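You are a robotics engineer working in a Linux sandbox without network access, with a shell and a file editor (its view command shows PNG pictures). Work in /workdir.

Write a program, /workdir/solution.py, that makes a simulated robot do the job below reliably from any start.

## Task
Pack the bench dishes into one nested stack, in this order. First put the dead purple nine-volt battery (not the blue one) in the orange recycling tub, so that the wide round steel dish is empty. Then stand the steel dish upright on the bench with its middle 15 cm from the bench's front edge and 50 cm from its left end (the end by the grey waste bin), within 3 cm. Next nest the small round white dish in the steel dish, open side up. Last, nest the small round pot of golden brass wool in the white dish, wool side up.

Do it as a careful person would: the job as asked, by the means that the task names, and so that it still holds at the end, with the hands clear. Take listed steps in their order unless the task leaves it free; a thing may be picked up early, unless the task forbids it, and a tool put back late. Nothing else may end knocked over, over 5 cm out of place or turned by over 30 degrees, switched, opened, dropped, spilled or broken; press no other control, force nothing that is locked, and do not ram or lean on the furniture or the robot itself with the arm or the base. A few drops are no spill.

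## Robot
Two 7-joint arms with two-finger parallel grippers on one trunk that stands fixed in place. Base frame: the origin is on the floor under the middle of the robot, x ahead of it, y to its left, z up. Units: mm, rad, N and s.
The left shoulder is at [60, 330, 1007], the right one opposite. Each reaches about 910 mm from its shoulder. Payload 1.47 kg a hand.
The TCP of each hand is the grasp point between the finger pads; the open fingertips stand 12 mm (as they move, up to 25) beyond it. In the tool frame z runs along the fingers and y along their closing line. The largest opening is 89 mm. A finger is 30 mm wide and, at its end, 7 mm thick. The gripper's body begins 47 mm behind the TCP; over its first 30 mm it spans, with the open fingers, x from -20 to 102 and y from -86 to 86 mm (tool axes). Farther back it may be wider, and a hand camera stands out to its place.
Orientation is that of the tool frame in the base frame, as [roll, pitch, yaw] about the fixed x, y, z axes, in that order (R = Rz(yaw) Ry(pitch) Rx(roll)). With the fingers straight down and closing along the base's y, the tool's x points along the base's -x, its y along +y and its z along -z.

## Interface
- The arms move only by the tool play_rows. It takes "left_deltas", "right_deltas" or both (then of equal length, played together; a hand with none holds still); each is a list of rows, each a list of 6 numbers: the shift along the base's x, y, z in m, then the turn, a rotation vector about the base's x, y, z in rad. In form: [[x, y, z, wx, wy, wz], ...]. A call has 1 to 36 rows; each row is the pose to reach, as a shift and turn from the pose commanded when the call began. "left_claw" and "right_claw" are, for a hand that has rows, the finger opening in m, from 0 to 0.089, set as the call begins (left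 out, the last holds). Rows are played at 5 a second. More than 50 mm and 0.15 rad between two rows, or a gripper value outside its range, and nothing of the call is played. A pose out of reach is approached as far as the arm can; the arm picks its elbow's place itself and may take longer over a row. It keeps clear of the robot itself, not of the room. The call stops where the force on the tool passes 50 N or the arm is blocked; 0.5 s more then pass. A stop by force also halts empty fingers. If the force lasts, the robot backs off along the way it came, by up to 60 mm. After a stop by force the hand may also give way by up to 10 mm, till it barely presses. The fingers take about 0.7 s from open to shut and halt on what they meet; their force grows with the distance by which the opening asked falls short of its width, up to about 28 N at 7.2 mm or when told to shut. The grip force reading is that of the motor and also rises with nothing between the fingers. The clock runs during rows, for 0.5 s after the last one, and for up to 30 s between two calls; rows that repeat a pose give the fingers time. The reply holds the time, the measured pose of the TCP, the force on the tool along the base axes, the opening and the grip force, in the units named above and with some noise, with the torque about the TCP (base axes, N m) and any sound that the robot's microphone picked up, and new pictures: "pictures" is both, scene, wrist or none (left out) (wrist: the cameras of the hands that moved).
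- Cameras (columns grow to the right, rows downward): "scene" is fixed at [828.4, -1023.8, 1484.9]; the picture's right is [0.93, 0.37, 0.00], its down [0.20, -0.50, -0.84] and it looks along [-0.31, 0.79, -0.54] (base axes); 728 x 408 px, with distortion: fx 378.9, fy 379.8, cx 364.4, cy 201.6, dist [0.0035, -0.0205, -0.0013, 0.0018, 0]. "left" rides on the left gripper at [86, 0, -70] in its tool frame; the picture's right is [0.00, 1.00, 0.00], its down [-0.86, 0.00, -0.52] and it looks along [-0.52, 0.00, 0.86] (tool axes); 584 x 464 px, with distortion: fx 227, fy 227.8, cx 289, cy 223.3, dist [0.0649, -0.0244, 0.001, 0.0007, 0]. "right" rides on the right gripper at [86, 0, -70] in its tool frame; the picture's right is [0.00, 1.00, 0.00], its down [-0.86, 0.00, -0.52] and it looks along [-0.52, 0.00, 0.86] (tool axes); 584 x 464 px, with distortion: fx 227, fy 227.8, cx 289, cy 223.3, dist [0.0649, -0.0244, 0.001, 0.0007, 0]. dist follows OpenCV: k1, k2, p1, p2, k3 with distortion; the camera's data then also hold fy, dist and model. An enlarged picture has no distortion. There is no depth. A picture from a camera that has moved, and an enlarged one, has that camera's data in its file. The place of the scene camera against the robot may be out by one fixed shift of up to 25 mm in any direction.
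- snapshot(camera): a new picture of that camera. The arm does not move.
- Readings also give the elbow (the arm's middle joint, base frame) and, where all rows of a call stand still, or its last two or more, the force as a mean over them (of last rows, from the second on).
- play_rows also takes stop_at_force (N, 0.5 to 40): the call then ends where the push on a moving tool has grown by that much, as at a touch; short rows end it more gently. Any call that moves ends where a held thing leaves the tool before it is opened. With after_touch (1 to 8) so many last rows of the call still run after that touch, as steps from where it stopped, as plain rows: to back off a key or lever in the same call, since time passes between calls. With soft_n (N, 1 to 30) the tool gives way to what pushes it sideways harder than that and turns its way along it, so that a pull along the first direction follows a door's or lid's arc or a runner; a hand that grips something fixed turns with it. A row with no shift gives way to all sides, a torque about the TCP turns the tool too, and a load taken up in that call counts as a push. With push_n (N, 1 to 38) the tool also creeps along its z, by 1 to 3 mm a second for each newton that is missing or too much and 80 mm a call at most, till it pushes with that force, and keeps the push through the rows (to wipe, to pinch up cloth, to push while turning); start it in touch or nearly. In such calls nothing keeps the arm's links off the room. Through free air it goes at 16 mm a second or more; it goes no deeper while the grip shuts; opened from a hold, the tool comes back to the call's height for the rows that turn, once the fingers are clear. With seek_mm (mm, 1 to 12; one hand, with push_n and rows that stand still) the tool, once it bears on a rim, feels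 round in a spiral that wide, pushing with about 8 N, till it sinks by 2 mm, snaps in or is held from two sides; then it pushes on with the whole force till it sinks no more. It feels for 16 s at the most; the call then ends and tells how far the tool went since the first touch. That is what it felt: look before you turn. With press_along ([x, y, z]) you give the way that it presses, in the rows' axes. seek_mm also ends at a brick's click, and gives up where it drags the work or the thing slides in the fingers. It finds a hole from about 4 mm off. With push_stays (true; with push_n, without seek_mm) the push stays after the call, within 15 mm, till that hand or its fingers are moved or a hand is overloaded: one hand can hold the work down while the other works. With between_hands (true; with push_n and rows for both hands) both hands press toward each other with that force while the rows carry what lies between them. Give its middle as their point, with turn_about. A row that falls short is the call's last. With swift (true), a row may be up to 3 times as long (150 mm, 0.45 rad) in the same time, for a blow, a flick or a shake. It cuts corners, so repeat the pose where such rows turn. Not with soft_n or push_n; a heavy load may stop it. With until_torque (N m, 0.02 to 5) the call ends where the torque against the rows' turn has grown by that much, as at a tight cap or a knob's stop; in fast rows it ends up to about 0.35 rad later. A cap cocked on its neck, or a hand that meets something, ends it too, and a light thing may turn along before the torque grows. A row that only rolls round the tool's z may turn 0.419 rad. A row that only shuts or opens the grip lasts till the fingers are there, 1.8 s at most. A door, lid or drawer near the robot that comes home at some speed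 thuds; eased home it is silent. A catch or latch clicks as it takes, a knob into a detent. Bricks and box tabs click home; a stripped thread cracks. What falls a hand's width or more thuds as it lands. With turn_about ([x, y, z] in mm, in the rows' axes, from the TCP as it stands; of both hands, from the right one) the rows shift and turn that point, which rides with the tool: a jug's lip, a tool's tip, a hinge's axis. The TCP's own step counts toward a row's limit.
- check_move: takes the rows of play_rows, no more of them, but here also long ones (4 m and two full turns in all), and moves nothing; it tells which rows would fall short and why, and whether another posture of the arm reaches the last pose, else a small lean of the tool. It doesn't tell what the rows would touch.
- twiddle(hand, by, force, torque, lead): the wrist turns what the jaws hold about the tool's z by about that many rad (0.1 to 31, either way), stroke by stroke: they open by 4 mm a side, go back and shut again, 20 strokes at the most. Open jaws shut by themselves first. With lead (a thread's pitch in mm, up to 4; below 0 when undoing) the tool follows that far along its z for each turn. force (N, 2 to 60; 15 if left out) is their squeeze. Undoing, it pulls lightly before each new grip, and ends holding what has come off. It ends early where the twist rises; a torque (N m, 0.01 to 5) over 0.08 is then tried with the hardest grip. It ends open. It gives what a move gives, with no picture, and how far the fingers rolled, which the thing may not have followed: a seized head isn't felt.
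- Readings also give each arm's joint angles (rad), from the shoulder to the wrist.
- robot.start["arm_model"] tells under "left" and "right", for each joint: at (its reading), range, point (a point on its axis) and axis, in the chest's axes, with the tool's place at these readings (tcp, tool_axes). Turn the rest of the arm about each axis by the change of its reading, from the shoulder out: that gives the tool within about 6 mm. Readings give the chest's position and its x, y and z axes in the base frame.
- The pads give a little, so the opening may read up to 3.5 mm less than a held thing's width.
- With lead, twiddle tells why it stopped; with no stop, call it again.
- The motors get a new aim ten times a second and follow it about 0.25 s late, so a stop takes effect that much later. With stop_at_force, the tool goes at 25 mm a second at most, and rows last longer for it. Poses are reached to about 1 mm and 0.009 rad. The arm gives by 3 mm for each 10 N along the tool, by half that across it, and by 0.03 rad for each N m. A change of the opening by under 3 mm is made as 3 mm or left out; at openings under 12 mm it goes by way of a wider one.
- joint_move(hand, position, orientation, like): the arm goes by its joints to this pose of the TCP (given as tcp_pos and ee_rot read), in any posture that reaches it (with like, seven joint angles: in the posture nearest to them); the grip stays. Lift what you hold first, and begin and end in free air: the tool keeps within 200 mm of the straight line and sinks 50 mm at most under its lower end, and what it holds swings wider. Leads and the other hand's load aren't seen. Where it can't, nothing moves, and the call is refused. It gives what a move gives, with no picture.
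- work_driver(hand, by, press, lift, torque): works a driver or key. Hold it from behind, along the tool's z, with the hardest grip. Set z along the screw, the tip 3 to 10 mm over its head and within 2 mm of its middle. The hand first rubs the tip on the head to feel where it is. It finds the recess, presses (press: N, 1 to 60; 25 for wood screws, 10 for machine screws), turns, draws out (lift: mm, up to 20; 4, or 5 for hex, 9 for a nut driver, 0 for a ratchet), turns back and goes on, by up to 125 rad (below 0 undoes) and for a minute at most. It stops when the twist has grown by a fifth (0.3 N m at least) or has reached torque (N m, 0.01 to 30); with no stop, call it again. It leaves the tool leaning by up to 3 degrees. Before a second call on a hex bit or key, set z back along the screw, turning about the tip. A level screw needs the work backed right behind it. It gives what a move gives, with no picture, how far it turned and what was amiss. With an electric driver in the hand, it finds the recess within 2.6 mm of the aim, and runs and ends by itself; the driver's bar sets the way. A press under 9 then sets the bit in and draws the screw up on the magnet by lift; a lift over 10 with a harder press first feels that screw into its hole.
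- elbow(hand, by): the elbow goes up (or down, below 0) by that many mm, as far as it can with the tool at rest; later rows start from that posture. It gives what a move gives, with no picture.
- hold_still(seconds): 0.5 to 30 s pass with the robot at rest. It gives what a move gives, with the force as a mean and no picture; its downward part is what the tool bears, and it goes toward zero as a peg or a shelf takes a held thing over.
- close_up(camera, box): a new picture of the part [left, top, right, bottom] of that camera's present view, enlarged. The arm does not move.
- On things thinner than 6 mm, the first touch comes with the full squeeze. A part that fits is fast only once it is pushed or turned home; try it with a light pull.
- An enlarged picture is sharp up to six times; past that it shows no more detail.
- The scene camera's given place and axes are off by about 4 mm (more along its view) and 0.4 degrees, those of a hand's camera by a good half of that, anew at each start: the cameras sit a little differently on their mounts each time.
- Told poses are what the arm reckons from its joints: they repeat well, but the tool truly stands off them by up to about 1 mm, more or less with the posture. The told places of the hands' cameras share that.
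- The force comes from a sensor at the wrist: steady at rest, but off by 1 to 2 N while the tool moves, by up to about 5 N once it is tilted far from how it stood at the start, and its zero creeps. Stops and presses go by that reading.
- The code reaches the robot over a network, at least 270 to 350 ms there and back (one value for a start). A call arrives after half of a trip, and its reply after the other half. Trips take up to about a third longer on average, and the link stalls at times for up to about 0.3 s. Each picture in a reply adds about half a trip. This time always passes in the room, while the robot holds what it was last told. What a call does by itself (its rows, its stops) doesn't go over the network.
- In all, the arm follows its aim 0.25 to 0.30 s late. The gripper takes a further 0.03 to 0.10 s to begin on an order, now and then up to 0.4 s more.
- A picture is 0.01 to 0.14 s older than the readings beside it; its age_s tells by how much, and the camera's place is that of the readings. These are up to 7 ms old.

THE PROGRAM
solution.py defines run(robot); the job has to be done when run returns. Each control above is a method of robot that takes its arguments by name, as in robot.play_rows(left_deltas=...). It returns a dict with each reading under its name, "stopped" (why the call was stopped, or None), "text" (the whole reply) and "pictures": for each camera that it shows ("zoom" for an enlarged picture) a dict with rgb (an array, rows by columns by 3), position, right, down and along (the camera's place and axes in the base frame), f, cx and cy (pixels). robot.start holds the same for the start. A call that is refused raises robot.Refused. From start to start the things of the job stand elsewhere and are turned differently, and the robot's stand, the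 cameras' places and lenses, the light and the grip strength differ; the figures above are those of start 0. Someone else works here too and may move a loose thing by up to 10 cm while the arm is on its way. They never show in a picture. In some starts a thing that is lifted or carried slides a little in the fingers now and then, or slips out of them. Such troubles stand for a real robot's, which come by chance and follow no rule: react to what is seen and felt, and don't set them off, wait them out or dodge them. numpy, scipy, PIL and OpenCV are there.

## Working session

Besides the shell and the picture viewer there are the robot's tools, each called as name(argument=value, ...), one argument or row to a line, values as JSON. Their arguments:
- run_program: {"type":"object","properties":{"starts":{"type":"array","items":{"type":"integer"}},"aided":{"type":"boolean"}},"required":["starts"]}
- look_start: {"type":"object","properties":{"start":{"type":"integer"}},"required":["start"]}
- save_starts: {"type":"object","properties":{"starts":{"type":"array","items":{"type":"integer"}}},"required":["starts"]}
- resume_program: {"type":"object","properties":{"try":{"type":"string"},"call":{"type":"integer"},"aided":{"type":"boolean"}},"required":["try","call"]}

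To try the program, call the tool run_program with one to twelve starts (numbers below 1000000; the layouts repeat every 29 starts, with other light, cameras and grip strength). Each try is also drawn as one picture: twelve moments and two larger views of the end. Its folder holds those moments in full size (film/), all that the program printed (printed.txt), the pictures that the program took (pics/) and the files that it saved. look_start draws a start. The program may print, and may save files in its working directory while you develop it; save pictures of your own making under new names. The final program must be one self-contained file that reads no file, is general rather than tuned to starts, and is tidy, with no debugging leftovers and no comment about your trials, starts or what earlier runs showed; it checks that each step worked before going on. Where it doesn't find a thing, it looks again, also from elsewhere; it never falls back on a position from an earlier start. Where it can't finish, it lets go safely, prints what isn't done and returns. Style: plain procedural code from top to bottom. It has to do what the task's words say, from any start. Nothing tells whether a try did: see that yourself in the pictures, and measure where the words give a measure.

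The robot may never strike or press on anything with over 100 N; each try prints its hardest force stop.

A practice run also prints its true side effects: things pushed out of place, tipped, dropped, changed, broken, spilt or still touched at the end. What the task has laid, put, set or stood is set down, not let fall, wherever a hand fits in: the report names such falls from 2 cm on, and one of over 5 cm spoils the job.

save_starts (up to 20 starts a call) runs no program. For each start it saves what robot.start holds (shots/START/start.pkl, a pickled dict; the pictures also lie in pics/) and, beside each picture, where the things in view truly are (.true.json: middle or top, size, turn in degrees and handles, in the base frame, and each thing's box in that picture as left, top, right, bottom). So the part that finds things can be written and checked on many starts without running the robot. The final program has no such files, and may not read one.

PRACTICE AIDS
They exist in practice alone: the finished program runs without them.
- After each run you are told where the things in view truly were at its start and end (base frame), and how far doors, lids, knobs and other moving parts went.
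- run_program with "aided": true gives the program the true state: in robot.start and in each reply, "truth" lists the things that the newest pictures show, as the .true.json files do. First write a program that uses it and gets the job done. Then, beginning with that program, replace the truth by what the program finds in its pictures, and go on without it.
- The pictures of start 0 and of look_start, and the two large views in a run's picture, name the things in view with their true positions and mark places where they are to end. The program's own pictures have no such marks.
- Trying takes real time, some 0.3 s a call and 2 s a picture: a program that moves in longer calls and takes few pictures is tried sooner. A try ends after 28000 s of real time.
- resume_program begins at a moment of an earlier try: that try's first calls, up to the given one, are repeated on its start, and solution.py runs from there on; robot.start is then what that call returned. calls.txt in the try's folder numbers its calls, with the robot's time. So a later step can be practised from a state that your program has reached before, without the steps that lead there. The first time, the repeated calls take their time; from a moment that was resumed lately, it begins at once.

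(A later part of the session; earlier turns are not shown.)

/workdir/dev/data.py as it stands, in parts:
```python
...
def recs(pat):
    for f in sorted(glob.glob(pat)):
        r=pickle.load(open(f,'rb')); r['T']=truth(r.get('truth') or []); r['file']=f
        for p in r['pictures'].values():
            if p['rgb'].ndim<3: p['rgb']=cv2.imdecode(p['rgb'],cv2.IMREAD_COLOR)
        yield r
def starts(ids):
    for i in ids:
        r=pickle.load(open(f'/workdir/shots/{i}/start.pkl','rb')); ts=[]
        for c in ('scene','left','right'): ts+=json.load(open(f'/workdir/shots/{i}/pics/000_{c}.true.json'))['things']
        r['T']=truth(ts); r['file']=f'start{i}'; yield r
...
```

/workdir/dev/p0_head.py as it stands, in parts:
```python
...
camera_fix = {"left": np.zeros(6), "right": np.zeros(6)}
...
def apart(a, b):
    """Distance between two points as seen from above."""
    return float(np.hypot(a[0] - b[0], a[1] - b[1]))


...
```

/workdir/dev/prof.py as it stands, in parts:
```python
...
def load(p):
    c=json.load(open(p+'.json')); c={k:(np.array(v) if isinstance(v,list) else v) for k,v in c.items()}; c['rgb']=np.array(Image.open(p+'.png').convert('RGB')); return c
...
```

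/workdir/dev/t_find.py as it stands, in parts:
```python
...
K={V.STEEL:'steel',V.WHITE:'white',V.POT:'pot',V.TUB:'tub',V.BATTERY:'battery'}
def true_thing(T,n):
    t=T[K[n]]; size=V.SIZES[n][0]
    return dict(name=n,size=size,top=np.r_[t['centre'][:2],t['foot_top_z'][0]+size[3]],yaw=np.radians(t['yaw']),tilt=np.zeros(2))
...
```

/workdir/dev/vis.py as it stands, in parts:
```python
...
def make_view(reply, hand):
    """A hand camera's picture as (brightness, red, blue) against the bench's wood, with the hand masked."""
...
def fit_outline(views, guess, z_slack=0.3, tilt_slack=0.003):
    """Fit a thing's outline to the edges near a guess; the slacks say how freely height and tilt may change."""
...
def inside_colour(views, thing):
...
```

```bash
cd /workdir/dev; cat > t_chk.py <<'E'
from t_find import *
import collections
out=collections.defaultdict(list)
for s in (0,2,4,5,7,8):
    R=list(recs(f'../runs/005_start{s}/rec_*.pkl'))
    for h in ('left','right'): V.camera_fix[h]=np.zeros(6)
    for i,r in enumerate(R[1:],1):
        for h in ('left','right'):
            if h not in r['pictures']: continue
            tcp=np.array(r[h+'_tcp_pos'])
            if tcp[2]>1045: continue
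            v=V.make_view(r,h); line=''
            for n in K:
                if K[n] not in r['T']: continue
                t=true_thing(r['T'],n)
                if V.apart(t['top'],tcp)>110: continue
                f=V.fit_outline([v],t); c=V.inside_colour([v],f)
                line+=' | %s z%d s%.2f e%.1f %s'%(K[n],t['top'][2],f['score'],V.apart(f['top'],t['top']),'' if c is None else c[:3])
            if s in (0,7): print(s,i,h[0],'z%d w%d'%(tcp[2],r[h+'_width']),line)
for s in (1,4,7,9,14,16,20,24):
    R=list(recs(f'../runs/007_start{s}/rec_*.pkl')); last={}
    for i,r in enumerate(R):
        for k,t in r['T'].items():
            if k in last and V.apart(last[k],t['centre'])>2: print('moved',s,i,k,last[k],t['centre'])
            last[k]=t['centre']
T={}
for r in starts(range(29)):
    for c in ('scene','left','right'):
        for t in json.load(open('/workdir/shots/%s/pics/000_%s.true.json'%(r['file'][5:],c)))['things']:
            if 'foot_top_z' in t and t['foot_top_z'][1]>940 and 'front' in r['T']: T.setdefault(t['name'],[]).append((t['centre'][0]-r['T']['steel']['centre'][0],t['centre'][1]-r['T']['steel']['centre'][1],t['foot_top_z'][1]))
for n,a in T.items(): print(n,np.min(a,0),np.max(a,0))
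E
python3 t_chk.py
```

```text
0 3 l z1021 w54  | steel z941 s0.98 e1.7 [-0.63 -0.09  0.33] | battery z958 s1.00 e2.2 [-0.89  0.03  0.5 ]
0 4 l z961 w54  | steel z941 s0.77 e1.1 [-0.69 -0.1   0.32] | battery z958 s0.81 e3.4 [-0.89 -0.04  0.45]
0 5 l z961 w26  | steel z941 s0.74 e1.6 [-0.75 -0.1   0.31] | battery z958 s0.00 e0.0 [-0.08 -0.19  0.42]
0 6 l z1021 w0  | steel z941 s0.84 e1.5 [-0.7  -0.09  0.3 ] | battery z958 s1.00 e2.2 [-0.66  0.03  0.52]
0 9 l z1021 w54  | steel z941 s1.00 e1.5 [-0.65 -0.09  0.32] | battery z958 s0.99 e2.4 [-0.9   0.03  0.5 ]
0 10 l z960 w54  | steel z941 s0.80 e1.1 [-0.81 -0.1   0.32] | battery z958 s0.81 e3.4 [-0.94 -0.03  0.45]
0 11 l z961 w26  | steel z941 s0.78 e1.5 [-0.77 -0.1   0.31] | battery z958 s0.43 e3.0 [-0.72 -0.    0.57]
0 12 l z1021 w26  | steel z941 s0.93 e1.7 [-0.61 -0.09  0.29] | battery z1018 s0.87 e2.7 [-1.06  0.1   0.63]
0 13 l z1023 w26  | tub z960 s0.90 e2.5 [-1.1   0.27 -0.15] | battery z1020 s0.83 e2.9 [-0.91  0.25  0.81]
0 14 l z951 w26  | tub z960 s0.78 e1.7 [-1.34  0.36 -0.19] | battery z948 s0.73 e3.0 [-1.3   0.28  0.75]
0 15 l z951 w31  | tub z960 s0.87 e3.1 [-1.33  0.37 -0.24] | battery z948 s0.97 e3.6 [-1.26  0.25  0.78]
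0 16 l z1010 w31  | tub z960 s0.91 e1.9 [-1.59  0.38 -0.18] | battery z948 s0.73 e2.6 [-0.81  0.22  0.77]
0 17 l z1040 w31  | tub z960 s0.87 e2.7 [-1.41  0.36 -0.2 ] | battery z948 s0.85 e2.6 [-0.64  0.2   0.72]
0 19 l z1012 w34  | steel z941 s0.84 e0.7 [-0.76 -0.07  0.26]
0 20 l z945 w34  | steel z941 s0.67 e0.6 [-0.55 -0.08  0.27]
0 21 l z947 w3  | steel z940 s0.77 e0.9 [-0.6  -0.09  0.27]
0 22 l z962 w3  | steel z937 s0.33 e4.5 [-0.62 -0.09  0.27]
0 23 l z966 w3  | steel z945 s0.40 e10.4 [-0.63 -0.09  0.27]
0 24 l z954 w3  | steel z936 s0.55 e9.7 [-0.64 -0.08  0.26]
0 25 l z954 w24  | steel z941 s0.78 e1.2 [-0.64 -0.07  0.25]
0 26 l z993 w24  | steel z941 s0.78 e0.8 [-0.67 -0.06  0.25]
0 27 l z1023 w24  | steel z941 s0.79 e0.5 [-0.68 -0.07  0.26]
0 30 r z1003 w33  | white z930 s1.00 e3.4 [ 0.29 -0.17  0.32]
0 31 r z939 w33  | white z930 s0.98 e3.5 [ 0.31 -0.16  0.31]
0 32 r z940 w7  | white z930 s0.95 e4.5 [ 0.33 -0.17  0.32]
0 33 r z993 w7  | white z983 s0.98 e4.5 [ 0.33 -0.18  0.33]
0 34 r z993 w7  | steel z941 s0.60 e3.7 [-0.52 -0.09  0.26] | white z983 s0.98 e4.1 [ 0.3  -0.17  0.32]
0 35 r z954 w7  | steel z941 s0.96 e3.9 [-0.51 -0.06  0.23] | white z944 s0.98 e4.2 [ 0.31 -0.17  0.31]
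0 36 r z954 w14  | steel z941 s0.92 e4.3 [-0.54 -0.05  0.21] | white z944 s0.96 e4.4 [ 0.29 -0.16  0.3 ]
0 37 r z991 w14  | steel z941 s0.89 e3.8 [-0.61 -0.07  0.25] | white z944 s0.96 e3.2 [ 0.3  -0.17  0.31]
0 38 r z1021 w14  | steel z941 s0.83 e3.6 [-0.73 -0.06  0.25] | white z944 s1.00 e2.9 [ 0.25 -0.16  0.3 ]
0 40 r z1003 w88  | pot z926 s0.97 e2.6 [-0.8   0.04 -0.33]
0 41 r z933 w88  | pot z926 s0.97 e3.4 [-0.96  0.05 -0.34]
0 42 r z933 w63  | pot z926 s0.98 e3.3 [-1.03  0.05 -0.35]
0 43 r z991 w63  | pot z984 s0.98 e3.1 [-1.02  0.05 -0.35]
0 44 r z991 w63  | steel z941 s0.80 e1.9 [-0.9  -0.07  0.27] | white z944 s0.56 e2.8 [-0.67 -0.07  0.22] | pot z983 s0.98 e3.6 [-1.29  0.09 -0.38]
0 45 r z957 w63  | steel z941 s0.95 e1.7 [-0.89 -0.08  0.27] | white z944 s0.84 e2.6 [-0.54 -0.11  0.28] | pot z950 s1.00 e2.8 [-1.23  0.07 -0.35]
0 46 r z958 w67  | steel z941 s0.95 e1.6 [-0.95 -0.06  0.25] | white z944 s0.84 e2.6 [-0.63 -0.09  0.25] | pot z947 s1.00 e3.1 [-1.19  0.08 -0.34]
0 47 r z988 w68  | steel z941 s0.89 e1.6 [-0.91 -0.08  0.27] | white z944 s0.81 e2.5 [-0.62 -0.09  0.26] | pot z947 s0.97 e2.7 [-1.    0.06 -0.33]
0 48 r z1018 w68  | steel z941 s0.80 e1.8 [-0.89 -0.08  0.27] | white z944 s0.79 e2.3 [-0.53 -0.1   0.26] | pot z947 s0.96 e2.7 [-0.86  0.05 -0.31]
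7 3 l z1022 w55  | steel z941 s1.00 e3.3 [-0.59 -0.09  0.36] | battery z958 s1.00 e2.2 [-0.9   0.05  0.49]
7 4 l z960 w55  | steel z941 s1.00 e3.4 [-0.73 -0.1   0.32] | battery z958 s0.69 e2.2 [-0.95 -0.01  0.45]
7 5 l z960 w26  | steel z941 s1.00 e3.5 [-0.72 -0.1   0.31] | battery z958 s0.00 e0.0 [-1.09 -0.09  0.39]
7 6 l z1022 w26  | steel z941 s0.96 e3.0 [-0.64 -0.1   0.31] | battery z1020 s0.80 e1.7 [-1.35  0.1   0.48]
7 7 l z1022 w26  | tub z960 s0.78 e2.1 [-1.28  0.4  -0.35] | battery z1019 s0.83 e3.8 [-1.7   0.28  0.57]
7 8 l z950 w26  | tub z960 s0.60 e5.8 [-1.87  0.48 -0.26] | battery z948 s0.70 e3.2 [-1.81  0.3   0.55]
7 9 l z950 w31  | tub z960 s0.53 e5.8 [-1.89  0.42 -0.16] | battery z948 s0.87 e3.5 [-1.78  0.23  0.56]
7 10 l z1010 w31  | tub z960 s0.81 e2.4 [-1.75  0.52 -0.29] | battery z948 s0.66 e2.8 [-0.68  0.1   0.63]
7 11 l z1040 w31  | tub z960 s0.75 e2.2 [-1.74  0.53 -0.34] | battery z948 s0.75 e5.9 [-0.78  0.17  0.66]
7 13 l z1013 w34  | steel z941 s0.97 e4.1 [-0.73 -0.07  0.26]
7 14 l z945 w34  | steel z941 s0.80 e6.4 [-0.56 -0.08  0.26]
7 15 l z948 w5  | steel z940 s0.80 e7.9 [-0.56 -0.08  0.27]
7 16 l z961 w5  | steel z937 s0.00 e0.0 [-0.57 -0.08  0.27]
7 17 l z966 w5  | steel z946 s0.00 e0.0 [-0.54 -0.09  0.28]
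7 18 l z951 w5  | steel z938 s0.75 e11.6 [-0.59 -0.08  0.26]
7 19 l z951 w24  | steel z941 s0.89 e5.8 [-0.6  -0.07  0.26]
7 20 l z990 w24  | steel z941 s0.86 e4.5 [-0.68 -0.07  0.25]
7 21 l z1019 w24  | steel z941 s0.95 e4.0 [-0.71 -0.07  0.25]
7 24 r z1004 w33  | white z930 s1.00 e2.0 [ 0.32 -0.16  0.32]
7 25 r z939 w33  | white z930 s1.00 e2.6 [ 0.35 -0.16  0.32]
7 26 r z940 w6  | white z930 s0.98 e3.9 [ 0.38 -0.16  0.32]
7 27 r z993 w6  | white z983 s0.95 e4.9 [ 0.37 -0.16  0.33]
7 28 r z992 w6  | steel z941 s0.61 e2.7 [-0.49 -0.1   0.28] | white z982 s0.98 e4.3 [ 0.31 -0.15  0.31]
7 29 r z954 w6  | steel z941 s0.94 e3.8 [-0.47 -0.07  0.24] | white z944 s1.00 e3.6 [ 0.35 -0.16  0.31]
7 30 r z954 w14  | steel z941 s0.98 e3.6 [-0.58 -0.06  0.23] | white z944 s1.00 e2.6 [ 0.32 -0.15  0.31]
7 31 r z991 w14  | steel z941 s0.94 e2.7 [-0.61 -0.08  0.26] | white z944 s0.96 e2.9 [ 0.33 -0.16  0.32]
7 32 r z1021 w14  | steel z941 s0.89 e2.4 [-0.7  -0.09  0.26] | white z944 s1.00 e2.2 [ 0.29 -0.15  0.31]
7 34 r z1002 w88  | pot z926 s1.00 e2.0 [-0.89  0.06 -0.37]
7 35 r z934 w88  | pot z926 s0.97 e1.7 [-1.02  0.07 -0.37]
7 36 r z934 w64  | pot z926 s0.98 e1.6 [-1.1   0.07 -0.37]
7 37 r z991 w64  | pot z983 s0.98 e2.1 [-1.07  0.07 -0.36]
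7 38 r z991 w64  | steel z941 s0.83 e4.0 [-0.89 -0.1   0.28] | white z944 s0.60 e3.5 [-0.65 -0.11  0.26] | pot z983 s0.96 e2.8 [-1.37  0.08 -0.31]
7 39 r z957 w64  | steel z941 s1.00 e3.4 [-0.86 -0.1   0.28] | white z944 s0.85 e2.5 [-0.53 -0.12  0.28] | pot z949 s1.00 e2.1 [-1.35  0.07 -0.32]
7 40 r z957 w67  | steel z941 s1.00 e3.2 [-0.82 -0.1   0.28] | white z944 s0.85 e3.4 [-0.53 -0.12  0.28] | pot z947 s0.98 e2.1 [-1.25  0.06 -0.31]
7 41 r z987 w67  | steel z941 s0.83 e3.3 [-0.83 -0.11  0.29] | white z944 s0.80 e3.6 [-0.56 -0.12  0.28] | pot z947 s0.99 e2.3 [-1.05  0.05 -0.32]
7 42 r z1018 w67  | steel z941 s0.82 e3.4 [-0.81 -0.11  0.29] | white z944 s0.86 e3.9 [-0.51 -0.12  0.28] | pot z947 s0.97 e2.7 [-0.88  0.03 -0.31]Traceback (most recent call last):
  File "/workdir/dev/t_chk.py", line 25, in <module>
    last[k]=t['centre']
            ~^^^^^^^^^^
KeyError: 'centre'
```

```bash
cd /workdir/dev; cat > /tmp/t.py <<'E'
import sys; sys.path.insert(0,'/workdir/dev')
from t_find import *
for s in (1,4,7,9,14,16,20,24):
    R=list(recs(f'../runs/007_start{s}/rec_*.pkl')); last={}
    for i,r in enumerate(R):
        for k,t in r['T'].items():
            if 'centre' not in t: continue
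            if k in last and V.apart(last[k],t['centre'])>2: print('moved',s,i,k,last[k],t['centre'])
            last[k]=t['centre']
T={}
for r in starts(range(29)):
    for c in ('scene','left','right'):
        for t in json.load(open('/workdir/shots/%s/pics/000_%s.true.json'%(r['file'][5:],c)))['things']:
            if 'foot_top_z' in t and 'centre' in t and t['foot_top_z'][1]>925: T.setdefault(t['name'],[]).append((t['centre'][0]-r['T']['steel']['centre'][0],t['centre'][1]-r['T']['steel']['centre'][1],t['foot_top_z'][1]))
for n,a in T.items(): print(n,np.min(a,0),np.max(a,0))
for s in (0,2,4,5,7,8):
    R=list(recs(f'../runs/005_start{s}/rec_*.pkl'))
    for r in R:
        if 'left' in r['pictures'] and r['left_width']<8 and r['left_width']>1 and 'steel' in r['T']:
            t=r['T']['steel']; print(s,r['left_tcp_pos'],r['left_width'],r['left_grasp_force'],r['left_force'],r['left_torque'],t['centre'],t['tilt'],t['foot_top_z'])
E
python3 /tmp/t.py; python3 /tmp/m.py 7 left 13 22 2>/dev/null; grep -h "parts dish\|oil dish" ../runs/006_start*/log.txt | awk '{print $1,$2,$7}' | sort | uniq -c | sort -k2,2 -k4n | tr '\n' ';'
```

```text
nine volt battery [   0. -125.  948.] [170.   0. 962.]
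battery recycling tub [-112.  136.  960.] [125. 269. 960.]
parts dish [  0.   0. 942.] [  0.   0. 942.]
oil dish [ -72. -476.  932.] [ -19. -341.  932.]
brass wool pot [-113. -709.  926.] [  81. -353.  926.]
0 [525.9, 192.5, 947.1] 3.6 26.1 [1.0, -0.2, 2.6] [-0.24, -0.36, 0.03] [590.0, 160.0, 921.0] 1 [899.0, 944.0]
0 [524.2, 193.0, 962.8] 3.2 25.9 [0.1, 0.2, -2.8] [0.06, 0.2, -0.01] [587.0, 162.0, 929.0] 7 [896.0, 963.0]
0 [525.3, 2.5, 966.3] 3.2 25.2 [0.1, 0.5, -3.1] [0.02, 0.2, -0.02] [588.0, -30.0, 935.0] 6 [904.0, 966.0]
0 [525.4, 2.1, 954.6] 3.2 25.3 [0.2, 0.3, -1.6] [0.0, 0.06, 0.01] [589.0, -30.0, 924.0] 5 [895.0, 953.0]
2 [527.6, 147.5, 946.5] 5.5 19.0 [1.0, -1.1, 2.2] [-0.26, -0.43, -0.04] [590.0, 110.0, 921.0] 0 [900.0, 943.0]
2 [527.7, 147.3, 962.4] 5.3 19.1 [0.1, 0.0, -3.2] [0.08, 0.17, -0.01] [588.0, 112.0, 929.0] 8 [894.0, 963.0]
2 [527.5, -43.2, 967.2] 5.3 18.9 [-0.3, 0.0, -3.1] [0.09, 0.14, 0.0] [588.0, -80.0, 936.0] 6 [905.0, 967.0]
2 [527.3, -42.9, 953.6] 4.8 18.9 [-0.1, -0.3, -1.4] [-0.02, -0.06, 0.0] [589.0, -80.0, 924.0] 4 [896.0, 952.0]
4 [525.4, 192.6, 947.0] 3.7 26.0 [1.6, -0.2, 2.6] [-0.29, -0.36, 0.02] [590.0, 161.0, 921.0] 1 [899.0, 944.0]
4 [524.4, 192.4, 961.8] 3.3 25.3 [0.3, 0.2, -3.0] [0.07, 0.2, 0.0] [587.0, 162.0, 928.0] 7 [895.0, 962.0]
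4 [524.4, 2.1, 966.6] 3.3 25.9 [0.3, 0.3, -3.0] [0.06, 0.21, 0.0] [588.0, -29.0, 935.0] 6 [904.0, 966.0]
4 [525.0, 3.2, 955.3] 3.3 25.8 [0.7, 0.1, -2.2] [0.0, 0.1, 0.01] [589.0, -28.0, 924.0] 5 [895.0, 954.0]
5 [474.2, 239.1, 948.5] 4.0 26.5 [0.1, -0.1, 2.3] [-0.25, -0.38, -0.08] [540.0, 210.0, 922.0] 1 [899.0, 945.0]
5 [472.2, 240.1, 961.0] 3.6 26.6 [0.4, 0.3, -3.6] [0.03, 0.21, -0.02] [536.0, 212.0, 927.0] 8 [894.0, 959.0]
5 [474.3, 49.8, 966.5] 3.6 26.1 [0.5, 0.5, -3.6] [-0.01, 0.25, -0.03] [539.0, 21.0, 934.0] 6 [904.0, 964.0]
5 [474.2, 50.0, 955.4] 3.6 26.2 [0.6, 0.3, -2.2] [-0.06, 0.08, -0.04] [539.0, 22.0, 925.0] 5 [895.0, 954.0]
7 [572.6, 235.0, 948.0] 5.5 20.8 [-1.5, -0.6, 2.9] [-0.1, -0.39, -0.04] [640.0, 210.0, 922.0] 1 [899.0, 945.0]
7 [570.7, 235.8, 961.4] 5.1 21.1 [-0.5, 0.4, -2.9] [0.0, 0.12, -0.01] [637.0, 212.0, 928.0] 7 [896.0, 961.0]
7 [572.5, 44.7, 966.7] 5.1 20.6 [-0.4, 0.2, -2.5] [0.04, 0.16, 0.0] [639.0, 21.0, 935.0] 6 [905.0, 966.0]
7 [572.1, 45.6, 951.3] 5.1 20.9 [-0.2, -0.5, -0.8] [0.04, -0.1, 0.04] [639.0, 21.0, 923.0] 3 [897.0, 949.0]
8 [528.4, 147.1, 948.3] 5.2 27.0 [0.2, 0.2, 2.6] [-0.3, -0.4, -0.01] [589.0, 111.0, 922.0] 2 [898.0, 946.0]
8 [526.5, 147.4, 961.0] 5.2 27.4 [0.1, 0.0, -3.1] [0.1, 0.18, -0.01] [586.0, 112.0, 928.0] 7 [895.0, 962.0]
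8 [527.3, -43.5, 966.1] 5.2 27.2 [0.1, 0.1, -3.1] [0.09, 0.19, -0.01] [589.0, -79.0, 936.0] 5 [906.0, 966.0]
8 [527.0, -42.9, 954.1] 5.2 26.7 [0.7, -0.3, -1.8] [0.02, 0.09, -0.03] [588.0, -78.0, 924.0] 5 [895.0, 954.0]
     51 oil dish 0;     11 oil dish 1;      1 oil dish 2;     22 parts dish 0;     13 parts dish 1;      6 parts dish 2;      1 parts dish 7;      3 parts dish 8;
```

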